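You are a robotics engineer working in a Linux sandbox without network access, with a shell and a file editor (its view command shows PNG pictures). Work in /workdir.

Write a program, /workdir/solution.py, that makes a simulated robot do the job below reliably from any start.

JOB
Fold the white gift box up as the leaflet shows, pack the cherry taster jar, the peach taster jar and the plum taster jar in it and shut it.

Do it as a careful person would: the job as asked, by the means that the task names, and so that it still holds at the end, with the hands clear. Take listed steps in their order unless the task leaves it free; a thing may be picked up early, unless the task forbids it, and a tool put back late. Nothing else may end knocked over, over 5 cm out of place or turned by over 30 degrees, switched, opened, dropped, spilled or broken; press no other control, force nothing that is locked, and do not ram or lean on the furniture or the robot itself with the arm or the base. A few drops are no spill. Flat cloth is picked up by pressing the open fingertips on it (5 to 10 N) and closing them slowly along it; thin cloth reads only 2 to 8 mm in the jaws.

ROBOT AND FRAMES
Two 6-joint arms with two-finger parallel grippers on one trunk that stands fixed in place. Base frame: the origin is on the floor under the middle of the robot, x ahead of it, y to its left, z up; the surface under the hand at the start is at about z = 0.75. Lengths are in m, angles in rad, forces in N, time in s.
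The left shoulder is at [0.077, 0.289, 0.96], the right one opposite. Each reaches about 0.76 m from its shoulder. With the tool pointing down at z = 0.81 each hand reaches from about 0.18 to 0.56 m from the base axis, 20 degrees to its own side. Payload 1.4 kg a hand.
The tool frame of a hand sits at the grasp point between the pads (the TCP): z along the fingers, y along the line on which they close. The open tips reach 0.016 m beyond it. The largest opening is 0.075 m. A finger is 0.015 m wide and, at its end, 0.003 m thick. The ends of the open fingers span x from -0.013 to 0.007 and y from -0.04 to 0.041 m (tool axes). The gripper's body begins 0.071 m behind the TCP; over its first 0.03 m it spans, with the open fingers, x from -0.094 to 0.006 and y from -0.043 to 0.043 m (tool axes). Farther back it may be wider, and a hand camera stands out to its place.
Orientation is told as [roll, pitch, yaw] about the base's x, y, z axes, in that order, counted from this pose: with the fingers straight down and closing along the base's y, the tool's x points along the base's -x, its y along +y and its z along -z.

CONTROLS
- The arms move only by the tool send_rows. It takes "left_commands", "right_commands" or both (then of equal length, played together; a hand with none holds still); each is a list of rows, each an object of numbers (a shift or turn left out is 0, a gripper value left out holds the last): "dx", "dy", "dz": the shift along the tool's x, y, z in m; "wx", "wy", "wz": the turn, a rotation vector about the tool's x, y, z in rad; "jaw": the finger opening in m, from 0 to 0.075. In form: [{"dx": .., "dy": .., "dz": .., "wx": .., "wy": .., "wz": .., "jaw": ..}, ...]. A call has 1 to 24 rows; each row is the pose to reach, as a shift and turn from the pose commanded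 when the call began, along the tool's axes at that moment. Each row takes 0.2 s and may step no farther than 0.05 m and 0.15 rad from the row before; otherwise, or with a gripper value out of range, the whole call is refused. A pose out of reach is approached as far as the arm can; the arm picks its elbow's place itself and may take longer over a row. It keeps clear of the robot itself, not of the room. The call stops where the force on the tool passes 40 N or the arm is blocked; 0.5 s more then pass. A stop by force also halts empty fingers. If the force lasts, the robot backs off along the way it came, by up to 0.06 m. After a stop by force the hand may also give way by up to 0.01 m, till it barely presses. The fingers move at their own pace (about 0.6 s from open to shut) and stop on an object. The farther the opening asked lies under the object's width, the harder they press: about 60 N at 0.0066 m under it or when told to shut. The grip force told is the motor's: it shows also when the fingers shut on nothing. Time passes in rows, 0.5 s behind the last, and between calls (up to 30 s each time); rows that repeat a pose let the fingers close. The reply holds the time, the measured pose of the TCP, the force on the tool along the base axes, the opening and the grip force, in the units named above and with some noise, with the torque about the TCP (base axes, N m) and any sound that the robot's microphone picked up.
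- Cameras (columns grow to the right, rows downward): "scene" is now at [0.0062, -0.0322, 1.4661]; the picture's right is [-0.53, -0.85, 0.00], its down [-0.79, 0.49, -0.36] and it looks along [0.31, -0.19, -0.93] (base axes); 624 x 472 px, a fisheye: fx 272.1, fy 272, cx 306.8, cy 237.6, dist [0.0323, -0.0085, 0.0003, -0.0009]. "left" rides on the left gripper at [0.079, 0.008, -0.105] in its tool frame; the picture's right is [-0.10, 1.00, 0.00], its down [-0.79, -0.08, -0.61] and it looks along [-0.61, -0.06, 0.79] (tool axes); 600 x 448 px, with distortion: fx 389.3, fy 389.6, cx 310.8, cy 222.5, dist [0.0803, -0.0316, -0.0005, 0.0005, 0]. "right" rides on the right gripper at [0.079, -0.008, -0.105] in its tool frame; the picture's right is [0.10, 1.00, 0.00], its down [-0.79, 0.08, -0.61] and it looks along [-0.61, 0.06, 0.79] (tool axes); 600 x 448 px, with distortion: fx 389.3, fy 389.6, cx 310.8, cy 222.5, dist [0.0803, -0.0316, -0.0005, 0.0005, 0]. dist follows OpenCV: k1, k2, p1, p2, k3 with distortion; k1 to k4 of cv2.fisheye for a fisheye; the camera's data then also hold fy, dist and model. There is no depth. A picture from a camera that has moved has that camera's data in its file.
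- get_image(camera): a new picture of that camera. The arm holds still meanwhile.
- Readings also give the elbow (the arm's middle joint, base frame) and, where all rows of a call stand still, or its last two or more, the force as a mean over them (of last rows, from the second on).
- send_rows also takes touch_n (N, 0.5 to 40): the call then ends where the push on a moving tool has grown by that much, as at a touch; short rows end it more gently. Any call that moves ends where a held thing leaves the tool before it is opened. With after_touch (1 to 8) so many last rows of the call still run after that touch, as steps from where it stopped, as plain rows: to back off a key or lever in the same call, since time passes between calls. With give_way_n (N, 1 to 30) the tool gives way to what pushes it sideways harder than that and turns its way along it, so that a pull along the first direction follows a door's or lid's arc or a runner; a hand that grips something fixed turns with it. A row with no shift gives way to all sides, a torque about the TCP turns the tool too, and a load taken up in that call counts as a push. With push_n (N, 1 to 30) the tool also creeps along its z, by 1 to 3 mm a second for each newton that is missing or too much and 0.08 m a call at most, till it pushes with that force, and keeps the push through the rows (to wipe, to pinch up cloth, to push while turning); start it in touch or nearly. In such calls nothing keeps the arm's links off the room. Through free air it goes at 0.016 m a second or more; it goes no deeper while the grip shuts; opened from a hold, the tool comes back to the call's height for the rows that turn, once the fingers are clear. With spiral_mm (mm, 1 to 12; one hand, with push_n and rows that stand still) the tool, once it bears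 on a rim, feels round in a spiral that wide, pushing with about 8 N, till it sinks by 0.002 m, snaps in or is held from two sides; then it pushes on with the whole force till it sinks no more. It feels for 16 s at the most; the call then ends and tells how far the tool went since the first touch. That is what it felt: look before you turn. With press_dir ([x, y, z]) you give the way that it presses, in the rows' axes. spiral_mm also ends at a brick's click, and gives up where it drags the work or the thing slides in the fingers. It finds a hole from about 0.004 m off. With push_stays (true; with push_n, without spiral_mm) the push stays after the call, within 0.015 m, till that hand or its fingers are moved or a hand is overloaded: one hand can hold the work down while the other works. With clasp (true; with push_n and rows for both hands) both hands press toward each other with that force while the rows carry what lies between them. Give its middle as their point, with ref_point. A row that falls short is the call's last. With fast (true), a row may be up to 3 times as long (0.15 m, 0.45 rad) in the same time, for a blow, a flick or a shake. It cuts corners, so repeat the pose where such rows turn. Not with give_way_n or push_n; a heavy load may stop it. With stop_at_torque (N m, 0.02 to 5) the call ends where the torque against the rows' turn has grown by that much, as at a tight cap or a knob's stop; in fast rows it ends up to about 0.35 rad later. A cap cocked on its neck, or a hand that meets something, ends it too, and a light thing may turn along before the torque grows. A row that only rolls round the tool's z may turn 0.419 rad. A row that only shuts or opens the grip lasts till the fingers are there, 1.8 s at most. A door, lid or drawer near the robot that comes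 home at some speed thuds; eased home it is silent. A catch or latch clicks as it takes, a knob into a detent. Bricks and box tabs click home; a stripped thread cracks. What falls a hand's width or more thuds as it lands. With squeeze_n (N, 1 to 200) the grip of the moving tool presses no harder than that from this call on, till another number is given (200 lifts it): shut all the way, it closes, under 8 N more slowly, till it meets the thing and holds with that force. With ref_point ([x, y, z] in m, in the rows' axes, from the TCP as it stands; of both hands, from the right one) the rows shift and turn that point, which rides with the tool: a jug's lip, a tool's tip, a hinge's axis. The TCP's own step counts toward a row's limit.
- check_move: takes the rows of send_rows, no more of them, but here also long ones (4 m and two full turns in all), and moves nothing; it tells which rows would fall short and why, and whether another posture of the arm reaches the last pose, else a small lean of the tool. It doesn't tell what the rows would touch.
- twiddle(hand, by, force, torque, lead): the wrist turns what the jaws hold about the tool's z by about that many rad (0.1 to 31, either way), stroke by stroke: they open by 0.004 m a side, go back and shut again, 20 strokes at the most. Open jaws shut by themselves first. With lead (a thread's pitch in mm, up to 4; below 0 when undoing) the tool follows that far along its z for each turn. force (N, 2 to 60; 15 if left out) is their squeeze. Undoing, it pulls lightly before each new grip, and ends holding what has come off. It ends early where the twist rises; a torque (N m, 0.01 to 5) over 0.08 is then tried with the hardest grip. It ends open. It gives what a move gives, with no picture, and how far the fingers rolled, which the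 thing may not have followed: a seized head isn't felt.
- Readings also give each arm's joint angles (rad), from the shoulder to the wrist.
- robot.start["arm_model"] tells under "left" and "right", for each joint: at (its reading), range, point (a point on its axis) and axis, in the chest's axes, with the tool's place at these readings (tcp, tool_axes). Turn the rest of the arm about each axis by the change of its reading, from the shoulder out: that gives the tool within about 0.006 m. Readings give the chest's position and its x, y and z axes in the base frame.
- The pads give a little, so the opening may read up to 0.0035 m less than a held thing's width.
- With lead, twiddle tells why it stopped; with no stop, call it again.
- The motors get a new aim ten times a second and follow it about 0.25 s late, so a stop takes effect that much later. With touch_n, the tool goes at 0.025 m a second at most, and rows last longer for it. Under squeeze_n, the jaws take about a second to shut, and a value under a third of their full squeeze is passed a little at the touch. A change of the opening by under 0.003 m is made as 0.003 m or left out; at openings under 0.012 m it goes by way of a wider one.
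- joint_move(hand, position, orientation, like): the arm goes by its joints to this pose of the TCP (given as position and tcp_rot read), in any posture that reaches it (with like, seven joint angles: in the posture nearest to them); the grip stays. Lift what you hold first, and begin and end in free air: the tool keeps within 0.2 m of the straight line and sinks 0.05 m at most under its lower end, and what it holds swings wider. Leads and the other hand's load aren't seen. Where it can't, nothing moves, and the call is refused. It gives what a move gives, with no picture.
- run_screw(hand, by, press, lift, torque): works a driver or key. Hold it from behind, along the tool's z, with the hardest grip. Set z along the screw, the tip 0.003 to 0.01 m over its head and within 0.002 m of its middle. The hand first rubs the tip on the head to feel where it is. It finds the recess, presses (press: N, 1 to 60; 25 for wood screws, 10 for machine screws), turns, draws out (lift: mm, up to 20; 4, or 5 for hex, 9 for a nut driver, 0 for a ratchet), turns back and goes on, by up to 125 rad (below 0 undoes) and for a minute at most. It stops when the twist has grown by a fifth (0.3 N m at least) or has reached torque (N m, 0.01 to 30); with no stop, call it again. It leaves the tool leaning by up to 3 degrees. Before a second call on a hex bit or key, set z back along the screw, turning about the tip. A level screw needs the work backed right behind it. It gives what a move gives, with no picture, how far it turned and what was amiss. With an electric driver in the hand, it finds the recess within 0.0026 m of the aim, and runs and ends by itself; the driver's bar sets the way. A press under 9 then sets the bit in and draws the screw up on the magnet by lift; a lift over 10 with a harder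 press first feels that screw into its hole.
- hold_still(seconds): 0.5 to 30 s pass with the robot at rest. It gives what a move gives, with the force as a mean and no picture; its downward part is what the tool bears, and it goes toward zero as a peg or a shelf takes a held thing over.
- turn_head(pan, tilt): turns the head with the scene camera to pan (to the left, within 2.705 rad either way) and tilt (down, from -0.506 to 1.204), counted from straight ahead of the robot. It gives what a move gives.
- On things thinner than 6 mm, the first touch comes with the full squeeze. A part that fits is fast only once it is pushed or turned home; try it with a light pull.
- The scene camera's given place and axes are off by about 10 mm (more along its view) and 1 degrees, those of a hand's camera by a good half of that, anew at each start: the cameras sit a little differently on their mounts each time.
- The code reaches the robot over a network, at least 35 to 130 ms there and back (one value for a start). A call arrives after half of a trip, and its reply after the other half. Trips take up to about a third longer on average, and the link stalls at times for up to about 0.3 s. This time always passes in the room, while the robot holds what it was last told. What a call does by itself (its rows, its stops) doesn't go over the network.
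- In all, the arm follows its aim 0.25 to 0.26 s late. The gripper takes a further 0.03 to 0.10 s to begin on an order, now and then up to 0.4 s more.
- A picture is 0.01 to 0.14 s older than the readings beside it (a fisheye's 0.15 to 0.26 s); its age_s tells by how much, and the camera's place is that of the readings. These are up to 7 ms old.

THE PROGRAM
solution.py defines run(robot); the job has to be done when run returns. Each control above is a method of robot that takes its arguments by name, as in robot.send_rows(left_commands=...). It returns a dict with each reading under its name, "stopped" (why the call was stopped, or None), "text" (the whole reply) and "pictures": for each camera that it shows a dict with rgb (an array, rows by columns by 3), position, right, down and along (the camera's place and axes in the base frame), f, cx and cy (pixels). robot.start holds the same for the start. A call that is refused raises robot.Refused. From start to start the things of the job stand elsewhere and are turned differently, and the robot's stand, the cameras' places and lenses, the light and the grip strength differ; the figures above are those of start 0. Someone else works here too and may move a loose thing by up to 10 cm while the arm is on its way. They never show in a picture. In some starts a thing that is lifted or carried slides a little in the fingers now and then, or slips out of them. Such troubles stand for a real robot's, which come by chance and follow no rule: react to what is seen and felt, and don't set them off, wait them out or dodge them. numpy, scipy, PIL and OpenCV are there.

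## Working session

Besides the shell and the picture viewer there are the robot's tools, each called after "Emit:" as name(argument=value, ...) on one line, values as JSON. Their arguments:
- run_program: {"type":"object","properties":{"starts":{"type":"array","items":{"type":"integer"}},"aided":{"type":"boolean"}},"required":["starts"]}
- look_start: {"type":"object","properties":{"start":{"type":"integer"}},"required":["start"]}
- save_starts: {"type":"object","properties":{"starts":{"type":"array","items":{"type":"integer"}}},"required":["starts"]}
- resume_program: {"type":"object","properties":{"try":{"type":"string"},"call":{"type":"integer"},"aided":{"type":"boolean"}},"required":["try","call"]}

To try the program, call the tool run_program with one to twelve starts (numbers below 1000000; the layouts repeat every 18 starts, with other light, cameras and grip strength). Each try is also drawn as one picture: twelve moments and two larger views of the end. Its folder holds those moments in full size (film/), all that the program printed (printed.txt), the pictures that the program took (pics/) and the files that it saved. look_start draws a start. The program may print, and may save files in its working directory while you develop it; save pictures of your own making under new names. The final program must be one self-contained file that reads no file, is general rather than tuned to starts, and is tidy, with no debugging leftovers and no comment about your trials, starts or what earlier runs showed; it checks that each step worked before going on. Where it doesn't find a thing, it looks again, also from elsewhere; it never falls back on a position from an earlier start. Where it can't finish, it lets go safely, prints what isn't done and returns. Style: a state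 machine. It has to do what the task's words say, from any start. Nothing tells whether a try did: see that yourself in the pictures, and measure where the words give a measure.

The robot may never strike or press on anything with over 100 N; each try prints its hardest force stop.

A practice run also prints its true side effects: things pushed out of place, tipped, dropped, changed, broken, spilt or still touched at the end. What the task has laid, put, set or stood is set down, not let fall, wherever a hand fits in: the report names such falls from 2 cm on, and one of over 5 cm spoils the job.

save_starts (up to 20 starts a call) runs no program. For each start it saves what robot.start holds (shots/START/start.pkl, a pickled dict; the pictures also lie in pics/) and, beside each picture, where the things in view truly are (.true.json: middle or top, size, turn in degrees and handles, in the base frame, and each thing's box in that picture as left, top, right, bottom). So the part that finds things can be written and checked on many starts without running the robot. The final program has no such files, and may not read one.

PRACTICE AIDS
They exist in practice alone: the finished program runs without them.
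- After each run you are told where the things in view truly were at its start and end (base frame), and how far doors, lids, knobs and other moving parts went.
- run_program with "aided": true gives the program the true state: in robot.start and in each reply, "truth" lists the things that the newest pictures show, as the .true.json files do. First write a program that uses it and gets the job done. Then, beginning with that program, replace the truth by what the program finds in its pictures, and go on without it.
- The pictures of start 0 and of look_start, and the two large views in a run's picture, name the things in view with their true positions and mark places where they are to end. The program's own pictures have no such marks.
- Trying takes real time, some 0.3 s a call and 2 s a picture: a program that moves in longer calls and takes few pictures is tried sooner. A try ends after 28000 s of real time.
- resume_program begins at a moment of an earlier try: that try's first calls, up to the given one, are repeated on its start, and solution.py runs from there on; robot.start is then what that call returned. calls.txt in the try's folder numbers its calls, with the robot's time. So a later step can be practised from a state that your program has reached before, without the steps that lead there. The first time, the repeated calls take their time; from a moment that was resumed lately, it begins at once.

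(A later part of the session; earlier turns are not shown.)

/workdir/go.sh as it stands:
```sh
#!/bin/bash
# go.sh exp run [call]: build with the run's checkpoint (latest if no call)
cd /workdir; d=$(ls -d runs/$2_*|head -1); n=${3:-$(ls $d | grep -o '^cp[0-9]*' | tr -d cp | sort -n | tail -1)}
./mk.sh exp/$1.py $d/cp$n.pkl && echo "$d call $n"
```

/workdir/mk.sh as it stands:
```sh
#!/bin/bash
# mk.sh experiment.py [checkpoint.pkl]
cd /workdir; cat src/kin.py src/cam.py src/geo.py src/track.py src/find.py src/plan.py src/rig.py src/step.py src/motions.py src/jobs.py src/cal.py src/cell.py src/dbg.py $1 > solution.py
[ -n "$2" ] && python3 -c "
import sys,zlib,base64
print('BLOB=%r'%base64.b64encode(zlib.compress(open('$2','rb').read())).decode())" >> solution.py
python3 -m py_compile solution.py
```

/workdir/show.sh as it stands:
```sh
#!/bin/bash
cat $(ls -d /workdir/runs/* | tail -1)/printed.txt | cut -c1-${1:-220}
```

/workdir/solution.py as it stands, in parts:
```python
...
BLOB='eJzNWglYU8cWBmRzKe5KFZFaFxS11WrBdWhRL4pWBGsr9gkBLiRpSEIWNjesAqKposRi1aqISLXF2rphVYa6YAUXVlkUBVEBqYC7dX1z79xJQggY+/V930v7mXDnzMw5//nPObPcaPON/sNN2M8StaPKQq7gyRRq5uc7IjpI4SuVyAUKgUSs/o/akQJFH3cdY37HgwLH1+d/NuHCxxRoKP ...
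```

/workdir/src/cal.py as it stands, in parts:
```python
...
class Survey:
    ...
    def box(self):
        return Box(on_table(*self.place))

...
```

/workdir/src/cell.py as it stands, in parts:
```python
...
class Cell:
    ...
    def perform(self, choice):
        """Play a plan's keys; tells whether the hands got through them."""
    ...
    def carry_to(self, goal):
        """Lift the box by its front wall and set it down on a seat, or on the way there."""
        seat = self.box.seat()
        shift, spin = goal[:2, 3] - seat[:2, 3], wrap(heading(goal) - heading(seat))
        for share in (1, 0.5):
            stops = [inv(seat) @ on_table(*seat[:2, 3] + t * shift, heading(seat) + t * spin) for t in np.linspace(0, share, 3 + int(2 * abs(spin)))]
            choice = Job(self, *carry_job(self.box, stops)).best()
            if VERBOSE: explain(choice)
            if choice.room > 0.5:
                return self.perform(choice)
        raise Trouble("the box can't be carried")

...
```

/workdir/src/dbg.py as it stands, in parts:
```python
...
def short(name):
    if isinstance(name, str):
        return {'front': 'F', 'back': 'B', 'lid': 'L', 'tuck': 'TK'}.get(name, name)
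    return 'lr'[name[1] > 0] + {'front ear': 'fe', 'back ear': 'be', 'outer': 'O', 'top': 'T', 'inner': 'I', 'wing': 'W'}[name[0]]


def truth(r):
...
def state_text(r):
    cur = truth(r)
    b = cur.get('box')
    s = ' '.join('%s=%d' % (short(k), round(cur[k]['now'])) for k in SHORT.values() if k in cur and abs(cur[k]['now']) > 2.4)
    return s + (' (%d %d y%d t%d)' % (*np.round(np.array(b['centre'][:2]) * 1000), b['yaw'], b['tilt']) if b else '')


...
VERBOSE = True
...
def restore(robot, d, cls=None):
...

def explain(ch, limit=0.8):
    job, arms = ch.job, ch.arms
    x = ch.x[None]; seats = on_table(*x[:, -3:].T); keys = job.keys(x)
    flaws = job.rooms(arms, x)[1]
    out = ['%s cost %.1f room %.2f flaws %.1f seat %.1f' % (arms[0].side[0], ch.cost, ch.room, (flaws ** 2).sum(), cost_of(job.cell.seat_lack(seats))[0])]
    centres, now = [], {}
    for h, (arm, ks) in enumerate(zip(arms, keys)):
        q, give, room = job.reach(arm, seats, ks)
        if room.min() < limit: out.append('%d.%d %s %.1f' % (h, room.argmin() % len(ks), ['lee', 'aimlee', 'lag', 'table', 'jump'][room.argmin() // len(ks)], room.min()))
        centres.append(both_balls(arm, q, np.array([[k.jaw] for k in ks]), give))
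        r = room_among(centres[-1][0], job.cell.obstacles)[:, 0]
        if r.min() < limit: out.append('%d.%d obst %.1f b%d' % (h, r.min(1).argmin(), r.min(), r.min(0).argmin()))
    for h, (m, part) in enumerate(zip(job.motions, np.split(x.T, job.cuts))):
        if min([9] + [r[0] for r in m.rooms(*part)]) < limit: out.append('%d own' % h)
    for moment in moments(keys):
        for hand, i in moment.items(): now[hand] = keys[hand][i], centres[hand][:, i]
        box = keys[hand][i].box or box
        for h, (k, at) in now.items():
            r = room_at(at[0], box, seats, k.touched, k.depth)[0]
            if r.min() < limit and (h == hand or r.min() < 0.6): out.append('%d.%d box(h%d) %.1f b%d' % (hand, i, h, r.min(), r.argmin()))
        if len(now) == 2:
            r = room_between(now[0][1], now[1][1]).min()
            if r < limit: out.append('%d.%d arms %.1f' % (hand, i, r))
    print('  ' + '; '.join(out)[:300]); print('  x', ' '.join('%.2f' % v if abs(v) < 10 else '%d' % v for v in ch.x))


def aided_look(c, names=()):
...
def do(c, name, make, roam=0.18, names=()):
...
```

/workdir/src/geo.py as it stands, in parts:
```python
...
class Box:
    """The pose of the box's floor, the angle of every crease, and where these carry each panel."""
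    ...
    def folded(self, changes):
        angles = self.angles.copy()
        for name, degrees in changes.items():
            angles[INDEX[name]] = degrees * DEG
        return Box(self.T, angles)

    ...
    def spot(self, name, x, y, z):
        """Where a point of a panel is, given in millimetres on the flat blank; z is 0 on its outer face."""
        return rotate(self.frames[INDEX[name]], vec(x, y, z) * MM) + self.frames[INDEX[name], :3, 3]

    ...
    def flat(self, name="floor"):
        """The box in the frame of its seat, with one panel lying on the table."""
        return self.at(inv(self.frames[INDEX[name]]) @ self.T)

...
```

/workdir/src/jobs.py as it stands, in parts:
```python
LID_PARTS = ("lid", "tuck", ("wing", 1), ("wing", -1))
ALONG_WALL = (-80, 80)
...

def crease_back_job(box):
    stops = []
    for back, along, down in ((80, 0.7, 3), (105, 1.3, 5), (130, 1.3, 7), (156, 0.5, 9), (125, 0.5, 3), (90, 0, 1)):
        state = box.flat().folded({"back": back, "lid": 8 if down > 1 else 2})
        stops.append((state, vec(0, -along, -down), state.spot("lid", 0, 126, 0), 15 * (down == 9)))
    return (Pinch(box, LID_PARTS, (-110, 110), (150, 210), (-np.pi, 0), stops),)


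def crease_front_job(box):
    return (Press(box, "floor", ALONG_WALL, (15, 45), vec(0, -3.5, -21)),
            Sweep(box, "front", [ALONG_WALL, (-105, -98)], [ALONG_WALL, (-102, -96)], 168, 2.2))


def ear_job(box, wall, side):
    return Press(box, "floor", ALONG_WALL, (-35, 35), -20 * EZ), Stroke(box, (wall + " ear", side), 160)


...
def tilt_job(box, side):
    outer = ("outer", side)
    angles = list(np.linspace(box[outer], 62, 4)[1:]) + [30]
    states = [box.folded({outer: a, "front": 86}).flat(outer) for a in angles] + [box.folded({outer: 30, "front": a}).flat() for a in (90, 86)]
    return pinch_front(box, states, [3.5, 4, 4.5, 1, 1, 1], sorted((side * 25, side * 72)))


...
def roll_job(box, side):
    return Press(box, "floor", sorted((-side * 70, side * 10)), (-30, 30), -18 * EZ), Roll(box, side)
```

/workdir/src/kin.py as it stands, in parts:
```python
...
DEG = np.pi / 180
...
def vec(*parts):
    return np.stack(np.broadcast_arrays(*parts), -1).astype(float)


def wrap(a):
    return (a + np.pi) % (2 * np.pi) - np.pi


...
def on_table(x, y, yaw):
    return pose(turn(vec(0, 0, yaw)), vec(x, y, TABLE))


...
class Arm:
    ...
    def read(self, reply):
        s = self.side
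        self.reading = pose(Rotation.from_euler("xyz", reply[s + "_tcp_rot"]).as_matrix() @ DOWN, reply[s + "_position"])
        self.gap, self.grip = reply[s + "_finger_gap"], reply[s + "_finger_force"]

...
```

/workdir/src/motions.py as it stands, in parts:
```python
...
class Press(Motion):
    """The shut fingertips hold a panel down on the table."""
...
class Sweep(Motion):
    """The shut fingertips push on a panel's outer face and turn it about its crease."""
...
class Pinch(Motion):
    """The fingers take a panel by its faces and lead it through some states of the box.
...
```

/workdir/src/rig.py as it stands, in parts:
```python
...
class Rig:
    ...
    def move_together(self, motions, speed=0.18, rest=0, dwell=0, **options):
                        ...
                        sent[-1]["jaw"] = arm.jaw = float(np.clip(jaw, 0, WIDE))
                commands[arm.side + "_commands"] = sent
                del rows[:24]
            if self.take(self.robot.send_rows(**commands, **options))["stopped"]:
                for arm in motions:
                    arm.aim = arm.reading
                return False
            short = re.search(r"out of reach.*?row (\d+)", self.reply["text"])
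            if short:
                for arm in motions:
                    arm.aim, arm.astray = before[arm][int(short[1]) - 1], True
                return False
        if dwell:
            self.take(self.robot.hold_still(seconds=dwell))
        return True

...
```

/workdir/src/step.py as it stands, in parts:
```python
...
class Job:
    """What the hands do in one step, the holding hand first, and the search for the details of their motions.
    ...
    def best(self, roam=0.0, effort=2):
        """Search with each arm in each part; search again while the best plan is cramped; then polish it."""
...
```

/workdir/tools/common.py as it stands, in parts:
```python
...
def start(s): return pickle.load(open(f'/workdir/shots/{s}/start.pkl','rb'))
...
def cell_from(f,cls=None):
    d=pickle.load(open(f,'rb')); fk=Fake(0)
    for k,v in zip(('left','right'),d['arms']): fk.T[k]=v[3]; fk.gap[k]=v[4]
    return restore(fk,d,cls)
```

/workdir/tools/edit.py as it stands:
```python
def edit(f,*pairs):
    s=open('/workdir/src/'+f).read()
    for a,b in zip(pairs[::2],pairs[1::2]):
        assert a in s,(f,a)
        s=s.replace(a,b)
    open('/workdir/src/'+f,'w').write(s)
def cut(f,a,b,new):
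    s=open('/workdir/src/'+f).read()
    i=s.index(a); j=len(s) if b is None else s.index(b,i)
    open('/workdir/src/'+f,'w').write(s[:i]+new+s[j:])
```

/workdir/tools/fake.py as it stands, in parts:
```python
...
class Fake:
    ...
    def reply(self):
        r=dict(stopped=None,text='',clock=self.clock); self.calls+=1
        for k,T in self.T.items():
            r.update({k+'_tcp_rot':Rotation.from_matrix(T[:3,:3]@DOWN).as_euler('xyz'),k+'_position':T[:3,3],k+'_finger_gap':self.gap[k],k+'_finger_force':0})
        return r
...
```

Emit:
resume_program(try="038_start2", call=151, aided=true)

```text
start 2: the program crashed; ended at 546 s after 46 calls; force stops 0; side effects: jam box is still touched; picture: runs/044_start2/film.png
truly, at the start (base frame, m): white gift box middle [0.389, 0.171, 0.751], turned -64.0 degrees; cherry taster jar middle [0.385, -0.25, 0.773], turned -68.0 degrees; white gift box inside top [0.393, 0.173, 0.753], turned -64.0 degrees; peach taster jar middle [0.459, -0.22, 0.773], turned -68.0 degrees; plum taster jar middle [0.533, -0.189, 0.773], turned -68.0 degrees; white gift box front wall middle [0.315, 0.136, 0.751], turned to 0.0 degrees (shut 90.0, open 0.0); white gift box right front ear middle [0.365, 0.035, 0.751], turned to -0.0 degrees (shut 90.0, open 0.0); white gift box left front ear middle [0.267, 0.238, 0.751], turned to -0.0 degrees (shut 90.0, open 0.0); white gift box right outer wall middle [0.443, 0.06, 0.751], turned to -0.0 degrees (shut 90.0, open 0.0); white gift box left outer wall middle [0.335, 0.283, 0.751], turned to -0.0 degrees (shut 90.0, open 0.0); white gift box back wall middle [0.463, 0.207, 0.751], turned to -0.0 degrees (shut 90.0, open 0.0); white gift box right wall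 top middle [0.458, 0.029, 0.751], turned to -0.0 degrees (shut 90.0, open 0.0); white gift box left wall top middle [0.32, 0.313, 0.751], turned to -0.0 degrees (shut 90.0, open 0.0); white gift box right back ear middle [0.51, 0.105, 0.751], turned to 0.0 degrees (shut 90.0, open 0.0); white gift box right inner wall middle [0.472, 0.0, 0.751], turned to -0.0 degrees (shut 90.0, open 0.0); white gift box left back ear middle [0.412, 0.308, 0.751], turned to 0.0 degrees (shut 90.0, open 0.0)
truly, at the end (base frame, m): white gift box middle [0.324, 0.082, 0.751], turned 86.0 degrees; cherry taster jar middle [0.393, -0.257, 0.773], turned -75.0 degrees; peach taster jar middle [0.47, -0.236, 0.773], turned -75.0 degrees; plum taster jar middle [0.547, -0.215, 0.773], turned -75.0 degrees; white gift box left outer wall middle [0.315, -0.041, 0.752], turned to 0.6 degrees (shut 90.0, open 0.0); white gift box left back ear middle [0.258, -0.025, 0.78], turned to -10.4 degrees (shut 90.0, open 0.0); white gift box front wall middle [0.404, 0.077, 0.761], turned to 18.2 degrees (shut 90.0, open 0.0); white gift box left wall top middle [0.313, -0.075, 0.752], turned to 0.1 degrees (shut 90.0, open 0.0); white gift box right front ear middle [0.411, 0.189, 0.761], turned to 0.0 degrees (shut 90.0, open 0.0); white gift box left front ear middle [0.395, -0.036, 0.76], turned to -0.3 degrees (shut 90.0, open 0.0); white gift box back wall middle [0.27, 0.086, 0.782], turned to 85.6 degrees (shut 90.0, open 0.0); white gift box left lid wing middle [0.264, -0.018, 0.862], turned to 0.1 degrees (shut 90.0, open 0.0); white gift box left inner wall middle [0.31, -0.108, 0.753], turned to 0.1 degrees (shut 90.0, open 0.0); white gift box lid middle [0.271, 0.086, 0.862], turned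 to 8.1 degrees (shut 90.0, open 0.0); white gift box right outer wall middle [0.333, 0.206, 0.752], turned to 0.0 degrees (shut 90.0, open 0.0); white gift box right wall top middle [0.335, 0.24, 0.752], turned to 0.1 degrees (shut 90.0, open 0.0)
truly, parts that move: white gift box front wall turns from 90 (shut) to 0 (open) degrees: 0 at the start, 0 to 29.7 on the way, 18.2 at the end; white gift box right front ear turns from 90 (shut) to 0 (open) degrees: -0 at the start, -0 to -0 on the way, 0 at the end; white gift box left front ear turns from 90 (shut) to 0 (open) degrees: -0 at the start, -2.1 to -0 on the way, -0.3 at the end; white gift box right outer wall turns from 90 (shut) to 0 (open) degrees: -0 at the start, -0 to 0.6 on the way, 0 at the end; white gift box left outer wall turns from 90 (shut) to 0 (open) degrees: -0 at the start, -0 to 0.7 on the way, 0.6 at the end; white gift box back wall turns from 90 (shut) to 0 (open) degrees: -0 at the start, -0 to 146.4 on the way, 85.6 at the end; white gift box right wall top turns from 90 (shut) to 0 (open) degrees: -0 at the start, -0 to 0.1 on the way, 0.1 at the end; white gift box left wall top turns from 90 (shut) to 0 (open) degrees: -0 at the start, -0 to 1.1 on the way, 0.1 at the end
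48,170 F 1,0,1 g26 | F=24 B=87 L=7 rbe=-10 (503 74 y124 t0) 
look 177: F=23 B=87 L=6 rbe=-10 lbe=-11 box(0.493 0.071 0.750 y124 t0) share 0.84 off [ 0.1 -0.1  0.1 -1.9  0.3 -0.5]
crease front 4s
  l cost 1320.9 room -4.44 flaws 58.3 seat 0.0; 0.2 aimlee 0.0; 1.8 lag -4.4; 1.5 obst -0.7 b59; 0.1 box(h0) 0.6 b58; 0.2 box(h0) 0.5 b58; 1.0 box(h0) 0.5 b58; 1.0 box(h1) 0.8 b54; 1.0 arms 0.7; 1.1 box(h0) 0.5 b58; 1.1 box(h1) 0.4 b61; 1.1 arms 0.4; 1.2 box(h0) 0.5 b58; 1.2 box(h1) -0.5 b26; 1.2 arms
  x 80 29 0.09 0.37 -0.39 -62 -98 0.06 -0.53 -3.37 -67 -102 0.99 -0.66 -1.97 0.49 0.07 2.16
  l cost 32.9 room 0.52 flaws 13.4 seat 2.3; 0.1 box(h0) 0.8 b50; 0.2 box(h0) 0.8 b50; 1.6 box(h0) 0.5 b16; 0.3 box(h0) 0.8 b50
  x 28 21 -0.37 0.26 -3.01 -54 -105 0.83 0.49 -1.04 -55 -100 0.39 0.48 -1.96 0.31 0.08 1.47
  l cost 0.0 room 1.59 flaws 0.0 seat 0.0
  x 68 231 -1.74 0.83 0.49 0.07 2.16
506 key 1 l 66,48,167 F 0,0,-1 g26 | F=24 B=87 L=7 lbe=-10 rbe=-10 (503 74 y124 t0) 
509 key 2 l 66,48,165 F 0,0,0 g2 | F=24 B=87 L=7 lbe=-10 rbe=-10 (503 74 y124 t0) 
512 key 7 l 190,139,164 F 0,0,0 g2 | F=24 B=86 L=8 rbe=-10 (324 82 y86 t0) 
513 key 8 l 189,140,164 F 0,0,1 g26 | F=24 B=86 L=8 rbe=-10 (324 82 y86 t0) 
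514 key 9 l 195,132,226 F 0,0,3 g26 | F=24 B=86 L=8 rbe=-10 (324 82 y86 t0) 
look 189: F=23 B=86 L=8 rbe=-10 lbe=-11 box(0.314 0.080 0.750 y85 t0) share 0.93 off [ 0.1  0.1  0.1 -2.3  1.2  0.2]
crease front 6s
  r cost 21.7 room 0.68 flaws 6.7 seat 0.0; 1.2 box(h1) 0.7 b28
  x -80 20 0.50 0.25 -0.12 -27 -105 -0.87 0.42 -2.03 -16 -102 -0.39 0.46 -1.08 0.31 0.08 1.49
533 key 1 r -81,20,8 F 0,0,0 g0 | F=24 B=86 L=8 lbe=-10 (324 82 y86 t0) 
535 key 2 r -86,16,2 F 1,-3,-19 g0 | F=24 B=86 L=8 lbe=-10 (324 82 y86 t0) 
Traceback (most recent call last):
  File "solution.py", line 1777, in run
    do(c,'crease front',crease_front_job)
    ~~^^^^^^^^^^^^^^^^^^^^^^^^^^^^^^^^^^^
  File "solution.py", line 1770, in do
    ok = c.perform(ch)
  File "solution.py", line 1515, in perform
    self.travel(arm, joints[hand][0], keys[0].jaw, keep_other=bool(begun))
    ~~~~~~~~~~~^^^^^^^^^^^^^^^^^^^^^^^^^^^^^^^^^^^^^^^^^^^^^^^^^^^^^^^^^^^
  File "solution.py", line 1477, in travel
    raise Trouble("the %s arm is held up" % arm.side)
<run_path>.Trouble: the left arm is held up
```

```bash
cd /workdir && ./show.sh 260 | head -60; tail -30 runs/044_start2/calls.txt | cut -c1-250
```

```text
crease back 1s
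  r cost 223.9 room -1.19 flaws 0.1 seat 0.0; 0.0 lee 0.8; 0.6 obst -1.2 b50
  x -67 210 -1.06 -0.19 0.41 0.03 0.66
  l cost 1.9 room 1.11 flaws 0.3 seat 1.1
  x 67 194 -2.58 0.51 0.49 0.07 2.16
  l cost 0.5 room 1.12 flaws 0.0 seat 0.0
  x -66 243 -1.80 0.40 0.41 0.03 0.66
434 key 1 l -70,170,134 F 0,-3,-2 g26 | B=48 (416 36 y39 t0) 
436 key 2 l -70,171,133 F 0,-2,-2 g2 | B=47 (417 36 y39 t1) 
440 key 8 l -90,-80,133 F 1,0,-1 g2 | B=47 TK=3 (501 76 y124 t1) 
442 key 9 l -88,-80,132 F 0,0,0 g26 | B=47 (501 76 y124 t0) 
443 key 10 l -127,-62,180 F 0,0,0 g26 | B=47 (501 76 y124 t0) 
look 162: F=23 B=47 box(0.493 0.073 0.751 y124 t0) share 0.90 off [-0.1 -0.   0.4 -0.  -0.2  1.2]
crease back 1s
  l cost 0.9 room 1.06 flaws 0.3 seat 0.0
  x 67 193 -2.57 0.47 0.49 0.07 2.16
455 key 1 l 54,143,101 F -1,-1,-1 g26 | B=47 (501 76 y124 t0) 
458 key 2 l 55,142,99 F -1,0,-1 g2 | B=46 (501 76 y124 t0) 
461 key 5 l 52,-58,91 F 1,0,-7 g2 | F=23 B=135 (517 82 y125 t0) 
478 key 6 l 56,-77,45 F 0,0,-11 g2 | F=24 B=146 L=19 rbe=-24 (503 82 y124 t0) 
481 key 8 l 54,50,134 F 1,0,-1 g2 | F=24 B=87 L=7 rbe=-10 (502 73 y124 t0) 
483 key 9 l 55,50,133 F 1,0,1 g26 | F=24 B=87 L=7 rbe=-10 (503 74 y124 t0) 
484 key 10 l 109,48,170 F 1,0,1 g26 | F=24 B=87 L=7 rbe=-10 (503 74 y124 t0) 
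look 177: F=23 B=87 L=6 rbe=-10 lbe=-11 box(0.493 0.071 0.750 y124 t0) share 0.84 off [ 0.1 -0.1  0.1 -1.9  0.3 -0.5]
crease front 4s
  l cost 1320.9 room -4.44 flaws 58.3 seat 0.0; 0.2 aimlee 0.0; 1.8 lag -4.4; 1.5 obst -0.7 b59; 0.1 box(h0) 0.6 b58; 0.2 box(h0) 0.5 b58; 1.0 box(h0) 0.5 b58; 1.0 box(h1) 0.8 b54; 1.0 arms 0.7; 1.1 box(h0) 0.5 b58; 1.1 box(h1) 0.4 b61; 1.1 arms 0.4; 1.2 box(h
  x 80 29 0.09 0.37 -0.39 -62 -98 0.06 -0.53 -3.37 -67 -102 0.99 -0.66 -1.97 0.49 0.07 2.16
  l cost 32.9 room 0.52 flaws 13.4 seat 2.3; 0.1 box(h0) 0.8 b50; 0.2 box(h0) 0.8 b50; 1.6 box(h0) 0.5 b16; 0.3 box(h0) 0.8 b50
  x 28 21 -0.37 0.26 -3.01 -54 -105 0.83 0.49 -1.04 -55 -100 0.39 0.48 -1.96 0.31 0.08 1.47
  l cost 0.0 room 1.59 flaws 0.0 seat 0.0
  x 68 231 -1.74 0.83 0.49 0.07 2.16
506 key 1 l 66,48,167 F 0,0,-1 g26 | F=24 B=87 L=7 lbe=-10 rbe=-10 (503 74 y124 t0) 
509 key 2 l 66,48,165 F 0,0,0 g2 | F=24 B=87 L=7 lbe=-10 rbe=-10 (503 74 y124 t0) 
512 key 7 l 190,139,164 F 0,0,0 g2 | F=24 B=86 L=8 rbe=-10 (324 82 y86 t0) 
513 key 8 l 189,140,164 F 0,0,1 g26 | F=24 B=86 L=8 rbe=-10 (324 82 y86 t0) 
514 key 9 l 195,132,226 F 0,0,3 g26 | F=24 B=86 L=8 rbe=-10 (324 82 y86 t0) 
look 189: F=23 B=86 L=8 rbe=-10 lbe=-11 box(0.314 0.080 0.750 y85 t0) share 0.93 off [ 0.1  0.1  0.1 -2.3  1.2  0.2]
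crease front 6s
  r cost 21.7 room 0.68 flaws 6.7 seat 0.0; 1.2 box(h1) 0.7 b28
  x -80 20 0.50 0.25 -0.12 -27 -105 -0.87 0.42 -2.03 -16 -102 -0.39 0.46 -1.08 0.31 0.08 1.49
533 key 1 r -81,20,8 F 0,0,0 g0 | F=24 B=86 L=8 lbe=-10 (324 82 y86 t0) 
535 key 2 r -86,16,2 F 1,-3,-19 g0 | F=24 B=86 L=8 lbe=-10 (324 82 y86 t0) 
Traceback (most recent call last):
  File "solution.py", line 1777, in run
    do(c,'crease front',crease_front_job)
    ~~^^^^^^^^^^^^^^^^^^^^^^^^^^^^^^^^^^^
  File "solution.py", line 1770, in do
    ok = c.perform(ch)
  File "solution.py", line 1515, in perform
    self.travel(arm, joints[hand][0], keys[0].jaw, keep_other=bool(begun))
    ~~~~~~~~~~~^^^^^^^^^^^^^^^^^^^^^^^^^^^^^^^^^^^^^^^^^^^^^^^^^^^^^^^^^^^
  File "solution.py", line 1477, in travel
    raise Trouble("the %s arm is held up" % arm.side)
<run_path>.Trouble: the left arm is held up
168 463.0 s send_rows
169 478.7 s hold_still
170 481.7 s send_rows
171 483.1 s send_rows
172 484.5 s send_rows
173 487.8 s send_rows
174 490.9 s send_rows
175 491.0 s get_image
176 491.1 s get_image
177 491.2 s get_image
178 502.0 s send_rows
179 505.0 s send_rows
180 506.8 s send_rows
181 509.6 s send_rows
182 512.0 s send_rows
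183 513.4 s send_rows
184 514.8 s send_rows
185 517.9 s send_rows
186 521.5 s send_rows
187 521.6 s get_image
188 521.7 s get_image
189 521.8 s get_image
190 532.6 s send_rows
191 533.6 s send_rows
192 535.6 s send_rows
193 538.5 s send_rows
194 539.4 s joint_move
195 541.6 s send_rows
196 542.5 s joint_move
197 546.2 s send_rows
```

View /workdir/runs/044_start2/film.png

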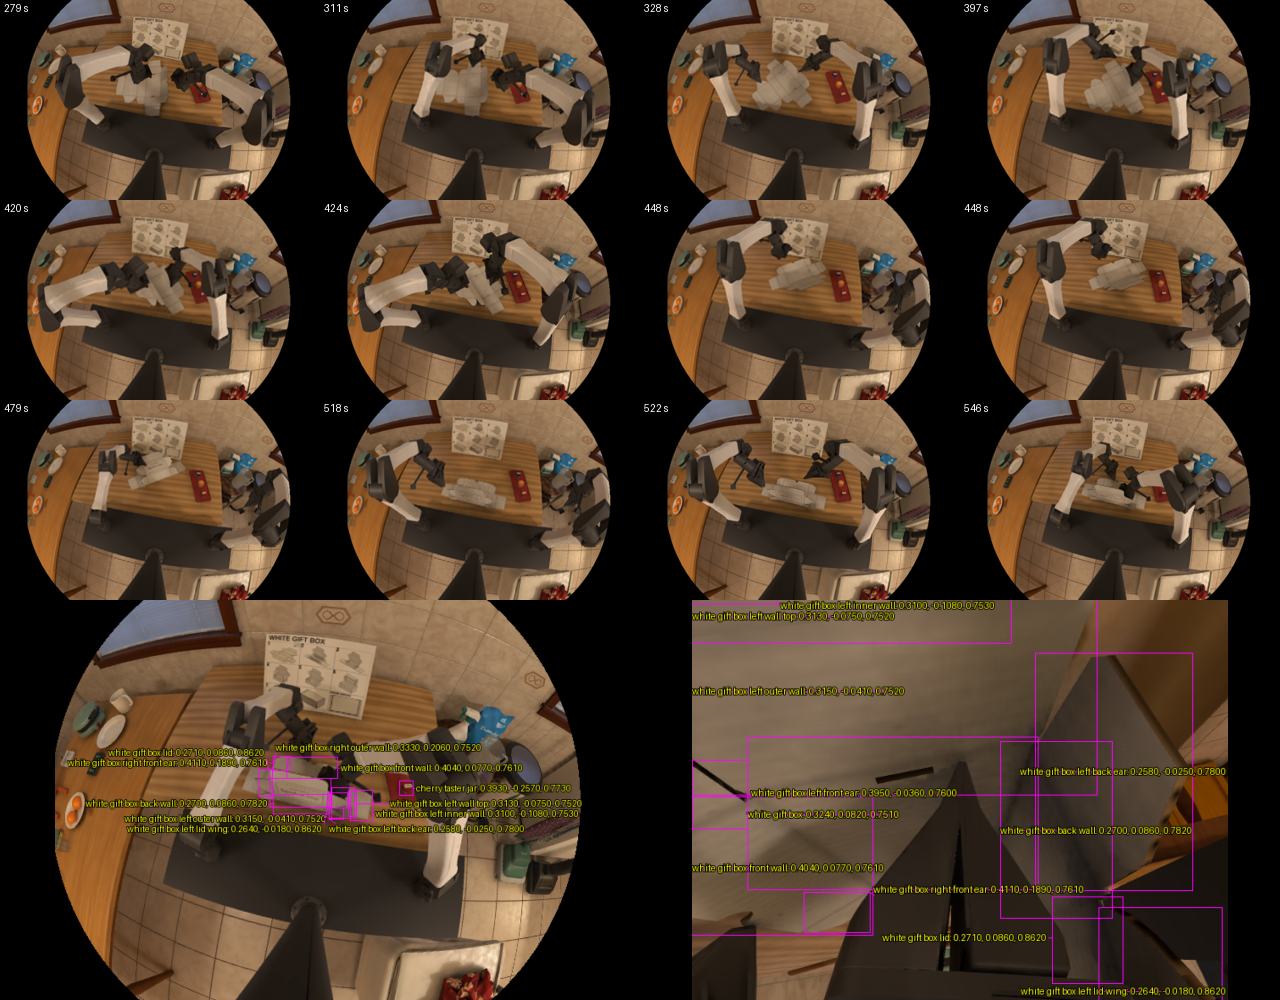

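```bash
cd /workdir && python3 - <<'EOF'
import sys; sys.path.insert(0,'tools')
exec(open('tools/edit.py').read())
edit('src/rig.py','''            if short:
''','''            if short:
                print('SHORT', self.reply["text"][short.start()-80:short.start()+260].replace("\\n"," "))
''')
EOF
cat tools/t11.py; cat tools/common.py | head -60; cat tools/edit.py
```

```text
exec(open('/workdir/tools/common.py').read())
c=cell_from('runs/038_start2/cp151.pkl'); print(box_text(c.box))
for roam in (0,0.18,0.18,0.18):
    t0=time.time(); ch=Job(c,*crease_back_job(c.box)).best(roam); print(roam,'%.1fs'%(time.time()-t0)); explain(ch)
import sys,pickle,json,glob,os
for _f in ('kin','cam','geo','track','find','plan','rig','step','motions','jobs','cal','cell','dbg'): exec(open(f'/workdir/src/{_f}.py').read())
np.set_printoptions(precision=3,suppress=True,linewidth=200)
def start(s): return pickle.load(open(f'/workdir/shots/{s}/start.pkl','rb'))
from PIL import Image
def loadpic(f):
    d=json.load(open(f.replace('.png','.json'))); d['rgb']=np.array(Image.open(f).convert('RGB')); return View(d)
def save(img,f='view/a.png'): Image.fromarray(img).save('/workdir/'+f)
def tile(ims,cols=3,scale=1):
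    h=max(i.shape[0] for i in ims); w=max(i.shape[1] for i in ims); cols=min(cols,len(ims))
    M=np.zeros((h*((len(ims)+cols-1)//cols),w*cols,3),np.uint8)
    for i,im in enumerate(ims): M[h*(i//cols):h*(i//cols)+im.shape[0],w*(i%cols):w*(i%cols)+im.shape[1]]=im
    return M if scale==1 else cv2.resize(M,None,fx=scale,fy=scale,interpolation=cv2.INTER_AREA if scale<1 else cv2.INTER_CUBIC)
def overlay(v,box,T,im=None,col=(0,255,0),text=''):
    im=v.rgb.copy() if im is None else im
    k,X=visible_edges(box,v,T)[:2]
    if len(k):
        for p in v.project(X,T): cv2.circle(im,(int(round(p[0]*4)),int(round(p[1]*4))),4,col,-1,cv2.LINE_AA,2)
    cv2.putText(im,text,(3,14),0,0.5,(255,255,0),1)
    return im
exec(open('/workdir/tools/fake.py').read())
def cell_from(f,cls=None):
    d=pickle.load(open(f,'rb')); fk=Fake(0)
    for k,v in zip(('left','right'),d['arms']): fk.T[k]=v[3]; fk.gap[k]=v[4]
    return restore(fk,d,cls)
def edit(f,*pairs):
    s=open('/workdir/src/'+f).read()
    for a,b in zip(pairs[::2],pairs[1::2]):
        assert a in s,(f,a)
        s=s.replace(a,b)
    open('/workdir/src/'+f,'w').write(s)
def cut(f,a,b,new):
    s=open('/workdir/src/'+f).read()
    i=s.index(a); j=len(s) if b is None else s.index(b,i)
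    open('/workdir/src/'+f,'w').write(s[:i]+new+s[j:])Traceback (most recent call last):
  File "<stdin>", line 3, in <module>
  File "<string>", line 2, in edit
FileNotFoundError: [Errno 2] No such file or directory: '/workdir/src/src/rig.py'
```

```bash
cd /workdir && python3 - <<'EOF'
exec(open('tools/edit.py').read())
edit('rig.py','''            if short:
''','''            if short:
                if VERBOSE: print('SHORT', self.reply["text"][short.start()-80:short.start()+260].replace("\\n"," "))
''')
EOF
cat > tools/t12.py <<'EOF'
exec(open('/workdir/tools/common.py').read())
c=cell_from('runs/038_start2/cp151.pkl')
def scan(name,state,make,yaws=(0,-90,180,90)):
    res=[]
    for yaw in yaws:
        c.box=Box(on_table(0.4,0.1,yaw*DEG)).folded(state)
        ch=Job(c,*make(c.box)).best(0.12)
        res.append('%s %.0f/%.2f @%.2f,%.2f,%d'%(ch.arms[0].side[0],ch.cost,ch.room,ch.x[-3],ch.x[-2],wrap(ch.x[-1])/DEG))
    print(name,state,' | '.join(res),flush=True)
if __name__=='__main__':
  if sys.argv[1]=='0':
    for B in (8,48,86): scan('crease_front',{'front':25,'back':B},crease_front_job)
  else:
    for F in (25,90): scan('raise_back',{'front':F,'back':8},raise_back_job)
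    scan('crease_back',{'front':90,'back':48},crease_back_job)
EOF
(OMP_NUM_THREADS=1 python3 tools/t12.py 0 > /tmp/a0 &  OMP_NUM_THREADS=1 python3 tools/t12.py 1 > /tmp/a1; wait; cat /tmp/a0 /tmp/a1)
```

```text
crease_front {'front': 25, 'back': 8} l 0/1.36 @0.41,0.09,18 | l 1/1.36 @0.41,0.08,-10 | r 0/1.27 @0.39,0.08,148 | r 0/1.33 @0.40,0.09,148
crease_front {'front': 25, 'back': 48} l 2/0.94 @0.40,0.09,20 | r 0/1.32 @0.41,0.10,-162 | r 0/1.34 @0.41,0.10,179 | l 3/1.11 @0.41,0.09,-6
crease_front {'front': 25, 'back': 86} l 13/0.86 @0.34,0.12,55 | r 13/0.76 @0.40,0.00,-148 | r 18/0.74 @0.42,0.04,-171 | l 11/0.78 @0.29,0.09,72
raise_back {'front': 25, 'back': 8} r 5/0.69 @0.41,0.01,7 | r 2/1.24 @0.31,0.05,-80 | l 1/1.45 @0.42,0.19,141 | r 4/0.89 @0.40,0.03,36
raise_back {'front': 90, 'back': 8} r 195/-0.65 @0.43,0.03,54 | l 43/0.07 @0.34,0.17,-100 | l 196/-0.68 @0.45,0.15,124 | l 210/-0.54 @0.43,0.14,121
crease_back {'front': 90, 'back': 48} l 1/1.35 @0.43,0.15,-11 | l 1/1.33 @0.43,0.14,-11 | l 2/1.22 @0.49,0.07,124 | l 2/1.20 @0.49,0.07,123
```

```bash
cd /workdir && python3 - <<'EOF'
exec(open('tools/edit.py').read())
cut('jobs.py','def crease_back_job','def crease_front_job','''def crease_back_job(box):
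    stops = []
    for back, lid, along, down in ((80, 2, 0.7, 3), (105, 2, 1.3, 5), (130, 0, 1.3, 7), (151, -6, 0.5, 9), (125, 0, 0.5, 3), (90, 2, 0, 1)):
        state = box.flat().folded({"back": back, "lid": lid})
        stops.append((state, vec(0, -along, -down), state.spot("lid", 0, 126, 0), 15 * (down == 9)))
    return (Pinch(box, LID_PARTS, (-110, 110), (180, 210), (-np.pi, 0), stops),)


''')
edit('dbg.py',"def explain(ch, limit=0.8):\n","def explain(ch, limit=0.8):\n    if not VERBOSE: return print('  %s cost %.0f room %.2f at %.2f %.2f %d' % (ch.arms[0].side[0], ch.cost, ch.room, *ch.x[-3:-1], ch.x[-1] / DEG))\n")
edit('cell.py',"if VERBOSE: explain(choice)","explain(choice)")
edit('rig.py',"if VERBOSE: print('SHORT'","print('SHORT'")
EOF
cat > exp/e25.py <<'EOF'
def run(robot):
    global VERBOSE
    c=restore(robot,BLOB); VERBOSE=0
    do(c,'crease front',crease_front_job)
    VERBOSE=1
    do(c,'crease back',crease_back_job)
    VERBOSE=0
    for wall,side in (('front',-1),('back',-1),('front',1),('back',1)):
        do(c,'ear %s %d'%(wall,side),lambda b:ear_job(b,wall,side))
    for side in (1,-1):
        do(c,'tilt %d'%side,lambda b:tilt_job(b,side))
    do(c,'right back',right_back_job)
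    VERBOSE=2
    do(c,'roll 1',lambda b:roll_job(b,1))
EOF
./go.sh e25 038 151
```

```text
runs/038_start2 call 151
```

Emit:
resume_program(try="038_start2", call=151, aided=true)

```text
start 2: the program crashed; ended at 524 s after 40 calls; force stops 0; side effects: jam box left front ear is still touched; picture: runs/045_start2/film.png
truly, at the start (base frame, m): white gift box middle [0.389, 0.171, 0.751], turned -64.0 degrees; cherry taster jar middle [0.385, -0.25, 0.773], turned -68.0 degrees; white gift box inside top [0.393, 0.173, 0.753], turned -64.0 degrees; peach taster jar middle [0.459, -0.22, 0.773], turned -68.0 degrees; plum taster jar middle [0.533, -0.189, 0.773], turned -68.0 degrees; white gift box front wall middle [0.315, 0.136, 0.751], turned to 0.0 degrees (shut 90.0, open 0.0); white gift box right front ear middle [0.365, 0.035, 0.751], turned to -0.0 degrees (shut 90.0, open 0.0); white gift box left front ear middle [0.267, 0.238, 0.751], turned to -0.0 degrees (shut 90.0, open 0.0); white gift box right outer wall middle [0.443, 0.06, 0.751], turned to -0.0 degrees (shut 90.0, open 0.0); white gift box left outer wall middle [0.335, 0.283, 0.751], turned to -0.0 degrees (shut 90.0, open 0.0); white gift box back wall middle [0.463, 0.207, 0.751], turned to -0.0 degrees (shut 90.0, open 0.0); white gift box right wall top middle [0.458, 0.029, 0.751], turned to -0.0 degrees (shut 90.0, open 0.0); white gift box left wall top middle [0.32, 0.313, 0.751], turned to -0.0 degrees (shut 90.0, open 0.0); white gift box right back ear middle [0.51, 0.105, 0.751], turned to 0.0 degrees (shut 90.0, open 0.0); white gift box right inner wall middle [0.472, 0.0, 0.751], turned to -0.0 degrees (shut 90.0, open 0.0); white gift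 box left back ear middle [0.412, 0.308, 0.751], turned to 0.0 degrees (shut 90.0, open 0.0)
truly, at the end (base frame, m): white gift box middle [0.287, 0.017, 0.767], turned -55.0 degrees; cherry taster jar middle [0.385, -0.25, 0.773], turned -68.0 degrees; white gift box inside top [0.289, 0.019, 0.77], turned -55.0 degrees; peach taster jar middle [0.459, -0.22, 0.773], turned -68.0 degrees; plum taster jar middle [0.533, -0.189, 0.773], turned -68.0 degrees; white gift box tuck flap middle [0.332, 0.049, 0.97], turned to 1.4 degrees (shut 90.0, open 0.0); white gift box lid middle [0.33, 0.048, 0.893], turned to -0.3 degrees (shut 90.0, open 0.0); white gift box right lid wing middle [0.389, -0.038, 0.894], turned to 0.1 degrees (shut 90.0, open 0.0); white gift box left lid wing middle [0.278, 0.137, 0.892], turned to -20.2 degrees (shut 90.0, open 0.0); white gift box back wall middle [0.328, 0.046, 0.813], turned to 71.3 degrees (shut 90.0, open 0.0); white gift box right back ear middle [0.392, -0.047, 0.812], turned to -1.2 degrees (shut 90.0, open 0.0); white gift box left back ear middle [0.265, 0.138, 0.81], turned to -1.3 degrees (shut 90.0, open 0.0); white gift box right outer wall middle [0.357, -0.085, 0.767], turned to -1.0 degrees (shut 90.0, open 0.0); white gift box left outer wall middle [0.216, 0.119, 0.767], turned to 0.4 degrees (shut 90.0, open 0.0); white gift box front wall middle [0.23, -0.022, 0.775], turned to 65.9 degrees (shut 90.0, open 0.0); white gift box right wall top middle [0.376, -0.113, 0.767], turned to -1.0 degrees (shut 90.0, open 0.0)
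truly, parts that move: white gift box front wall turns from 90 (shut) to 0 (open) degrees: 0 at the start, 0 to 147.6 on the way, 65.9 at the end; white gift box right front ear turns from 90 (shut) to 0 (open) degrees: -0 at the start, -30.3 to -0 on the way, -14.2 at the end; white gift box left front ear turns from 90 (shut) to 0 (open) degrees: -0 at the start, -30.3 to -0 on the way, -14.2 at the end; white gift box right outer wall turns from 90 (shut) to 0 (open) degrees: -0 at the start, -1.8 to 0.7 on the way, -1 at the end; white gift box left outer wall turns from 90 (shut) to 0 (open) degrees: -0 at the start, -0 to 0.5 on the way, 0.4 at the end; white gift box back wall turns from 90 (shut) to 0 (open) degrees: -0 at the start, -0 to 137.7 on the way, 71.3 at the end; white gift box right wall top turns from 90 (shut) to 0 (open) degrees: -0 at the start, -1 to 0.1 on the way, -1 at the end; white gift box left wall top turns from 90 (shut) to 0 (open) degrees: -0 at the start, -1.5 to -0 on the way, -1.5 at the end
ey 10 r -17,19,75 F 0,0,2 g26 | F=87 B=46 lfe=-14 rfe=-14 (437 88 y-12 t0) 
look 177: F=87 B=46 rfe=-14 lfe=-14 box(0.428 0.085 0.750 y-12 t0) share 0.96 off [-0.1  0.1  0.5 -1.2 -0.2  0.4]
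crease back 1s
  l cost 0.4 room 1.22 flaws 0.2 seat 0.0
  x -67 198 -0.67 -0.55 0.43 0.08 -0.21
499 key 1 l -57,147,99 F 2,-1,-1 g26 | F=87 B=46 lfe=-14 (437 88 y-12 t0) 
501 key 2 l -56,147,99 F 1,-1,-1 g2 | F=87 B=46 lfe=-14 (437 88 y-12 t1) 
505 key 5 l -50,-60,106 F 1,0,-9 g2 | F=87 B=133 L=-7 lfe=-14 rfe=-14 (441 64 y-13 t0) 
SHORT  0.0, 1.881, 0.309, 2.691, 0.393] left_elbow: [0.1231, 0.1499, 1.182] left hand out of reach, approached as far as the arm can: row 2 (row 2: the arm would meet the robot's body; short by 0.004 m and 0.017 rad) right_position: [0.2657, -0.4304, 0.9939] right_tcp_rot: [0.019, 0.0, -0.658] right_ft_force: [-0.1, -0.1, -1.1] right_ft_torque:
506 key 6 l -47,-74,92 F 5,1,-14 g2 | F=87 B=138 lfe=-14 lbe=-3 rfe=-14 (441 65 y-12 t0) left hand out of reach, approached as far as the arm can: row 2 (row 2: the arm would meet the robot's body; short by 0.004 m and 0.017 rad)
SHORT 0.0, 1.761, 0.506, 2.744, 0.518] left_elbow: [0.1211, 0.1272, 1.1669] left hand out of reach, approached as far as the arm can: row 5 (row 5: the arm would meet the robot's body; short by 0.005 m and 0.0 rad) right_position: [0.2657, -0.4305, 0.994] right_tcp_rot: [0.019, 0.0, -0.658] right_ft_force: [-0.7, 0.6, -1.0] right_ft_torque: [-0
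STOPPED
look 191: F=66 B=71 rfe=-14 lfe=-14 lW=-20 lT=-1 box(0.272 0.016 0.767 y-58 t18) share 0.12 off [-2.4 -0.7 -2.9 -7.7  2.4  1.4]
ear front -1 4s
  r cost 3970 room -3.78 at 0.27 0.01 -58
  r cost 6 room 1.15 at 0.34 -0.01 -124
  l cost 73 room -0.14 at 0.27 0.01 -58
  l cost 61 room -0.09 at 0.27 0.01 -58
Traceback (most recent call last):
  File "solution.py", line 1783, in run
    do(c,'ear %s %d'%(wall,side),lambda b:ear_job(b,wall,side))
    ~~^^^^^^^^^^^^^^^^^^^^^^^^^^^^^^^^^^^^^^^^^^^^^^^^^^^^^^^^^
  File "solution.py", line 1771, in do
    (c.carry_to if c.box['back'] > 35 else c.drag_to)(far.seat); aided_look(c)
    ~~~~~~~~~~~~~~~~~~~~~~~~~~~~~~~~~~~~~~~~~~~~~~~~~^^^^^^^^^^
  File "solution.py", line 1558, in carry_to
    raise Trouble("the box can't be carried")
<run_path>.Trouble: the box can't be carried
```

```bash
cd /workdir && ./show.sh 200 | head -70
```

```text
crease front 4s
  l cost 2 room 0.77 at 0.41 0.03 38
look 165: F=88 B=46 rfe=-14 lfe=-14 box(0.407 0.034 0.750 y38 t0) share 0.94 off [ 0.  -0.1  0.6 -1.4  1.1  0.3]
crease back 1s
  r cost 77.1 room -1.18 flaws 0.1 seat 0.0; 0.0 lee 0.7; 0.1 obst -1.2 b58
  x -67 210 -1.04 -0.86 0.41 0.03 0.66
  l cost 0.7 room 1.25 flaws 0.2 seat 0.4
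  x -67 199 -0.67 -0.91 0.43 0.09 -0.20
  r cost 0.0 room 1.96 flaws 0.0 seat 0.0
  x -33 -80 1.57 0.17 0.41 0.03 0.66
475 key 1 r -32,-53,19 F 0,0,-2 g25 | F=88 B=46 lfe=-14 rfe=-14 (416 36 y38 t0) 
477 key 2 r -34,-53,14 F 0,0,0 g2 | F=87 B=46 lfe=-14 rfe=-14 (418 36 y38 t1) 
480 key 8 r -13,20,13 F 0,1,-2 g2 | F=87 B=46 lfe=-14 rfe=-14 (437 88 y-12 t0) 
481 key 9 r -12,21,13 F 0,0,0 g26 | F=87 B=46 lfe=-14 rfe=-14 (437 88 y-12 t0) 
483 key 10 r -17,19,75 F 0,0,2 g26 | F=87 B=46 lfe=-14 rfe=-14 (437 88 y-12 t0) 
look 177: F=87 B=46 rfe=-14 lfe=-14 box(0.428 0.085 0.750 y-12 t0) share 0.96 off [-0.1  0.1  0.5 -1.2 -0.2  0.4]
crease back 1s
  l cost 0.4 room 1.22 flaws 0.2 seat 0.0
  x -67 198 -0.67 -0.55 0.43 0.08 -0.21
499 key 1 l -57,147,99 F 2,-1,-1 g26 | F=87 B=46 lfe=-14 (437 88 y-12 t0) 
501 key 2 l -56,147,99 F 1,-1,-1 g2 | F=87 B=46 lfe=-14 (437 88 y-12 t1) 
505 key 5 l -50,-60,106 F 1,0,-9 g2 | F=87 B=133 L=-7 lfe=-14 rfe=-14 (441 64 y-13 t0) 
SHORT  0.0, 1.881, 0.309, 2.691, 0.393] left_elbow: [0.1231, 0.1499, 1.182] left hand out of reach, approached as far as the arm can: row 2 (row 2: the arm would meet the robot's body; short by 0.004 
506 key 6 l -47,-74,92 F 5,1,-14 g2 | F=87 B=138 lfe=-14 lbe=-3 rfe=-14 (441 65 y-12 t0) left hand out of reach, approached as far as the arm can: row 2 (row 2: the arm would meet the robot's body; sh
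SHORT 0.0, 1.761, 0.506, 2.744, 0.518] left_elbow: [0.1211, 0.1272, 1.1669] left hand out of reach, approached as far as the arm can: row 5 (row 5: the arm would meet the robot's body; short by 0.005 
STOPPED
look 191: F=66 B=71 rfe=-14 lfe=-14 lW=-20 lT=-1 box(0.272 0.016 0.767 y-58 t18) share 0.12 off [-2.4 -0.7 -2.9 -7.7  2.4  1.4]
ear front -1 4s
  r cost 3970 room -3.78 at 0.27 0.01 -58
  r cost 6 room 1.15 at 0.34 -0.01 -124
  l cost 73 room -0.14 at 0.27 0.01 -58
  l cost 61 room -0.09 at 0.27 0.01 -58
Traceback (most recent call last):
  File "solution.py", line 1783, in run
    do(c,'ear %s %d'%(wall,side),lambda b:ear_job(b,wall,side))
    ~~^^^^^^^^^^^^^^^^^^^^^^^^^^^^^^^^^^^^^^^^^^^^^^^^^^^^^^^^^
  File "solution.py", line 1771, in do
    (c.carry_to if c.box['back'] > 35 else c.drag_to)(far.seat); aided_look(c)
    ~~~~~~~~~~~~~~~~~~~~~~~~~~~~~~~~~~~~~~~~~~~~~~~~~^^^^^^^^^^
  File "solution.py", line 1558, in carry_to
    raise Trouble("the box can't be carried")
<run_path>.Trouble: the box can't be carried
```

```bash
cd /workdir && cat > exp/e26.py <<'EOF'
def run(robot):
    global VERBOSE
    c=restore(robot,BLOB); VERBOSE=1
    hs=c.rig.robot.robot.hold_still
    class R2(Counted):
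        def hold_still(self,seconds):
            for i in range(N):
                self.n+=1; r=hs(seconds=30); truth(r); print('   held',state_text(r))
            return r
    c.rig.robot.__class__=R2
    for N in (1,5):
        def job(box):
            return (Press(box, "floor", ALONG_WALL, (15, 45), vec(0, -3.5, -21)),
            Sweep(box, "front", [ALONG_WALL, (-105, -98)], [ALONG_WALL, (-102, -96)], 115, 1.3))
        ch=Job(c,*job(c.box)).best(); explain(ch)
        c.perform(ch); aided_look(c)
EOF
./go.sh e26 038 151
```

```text
runs/038_start2 call 151
```

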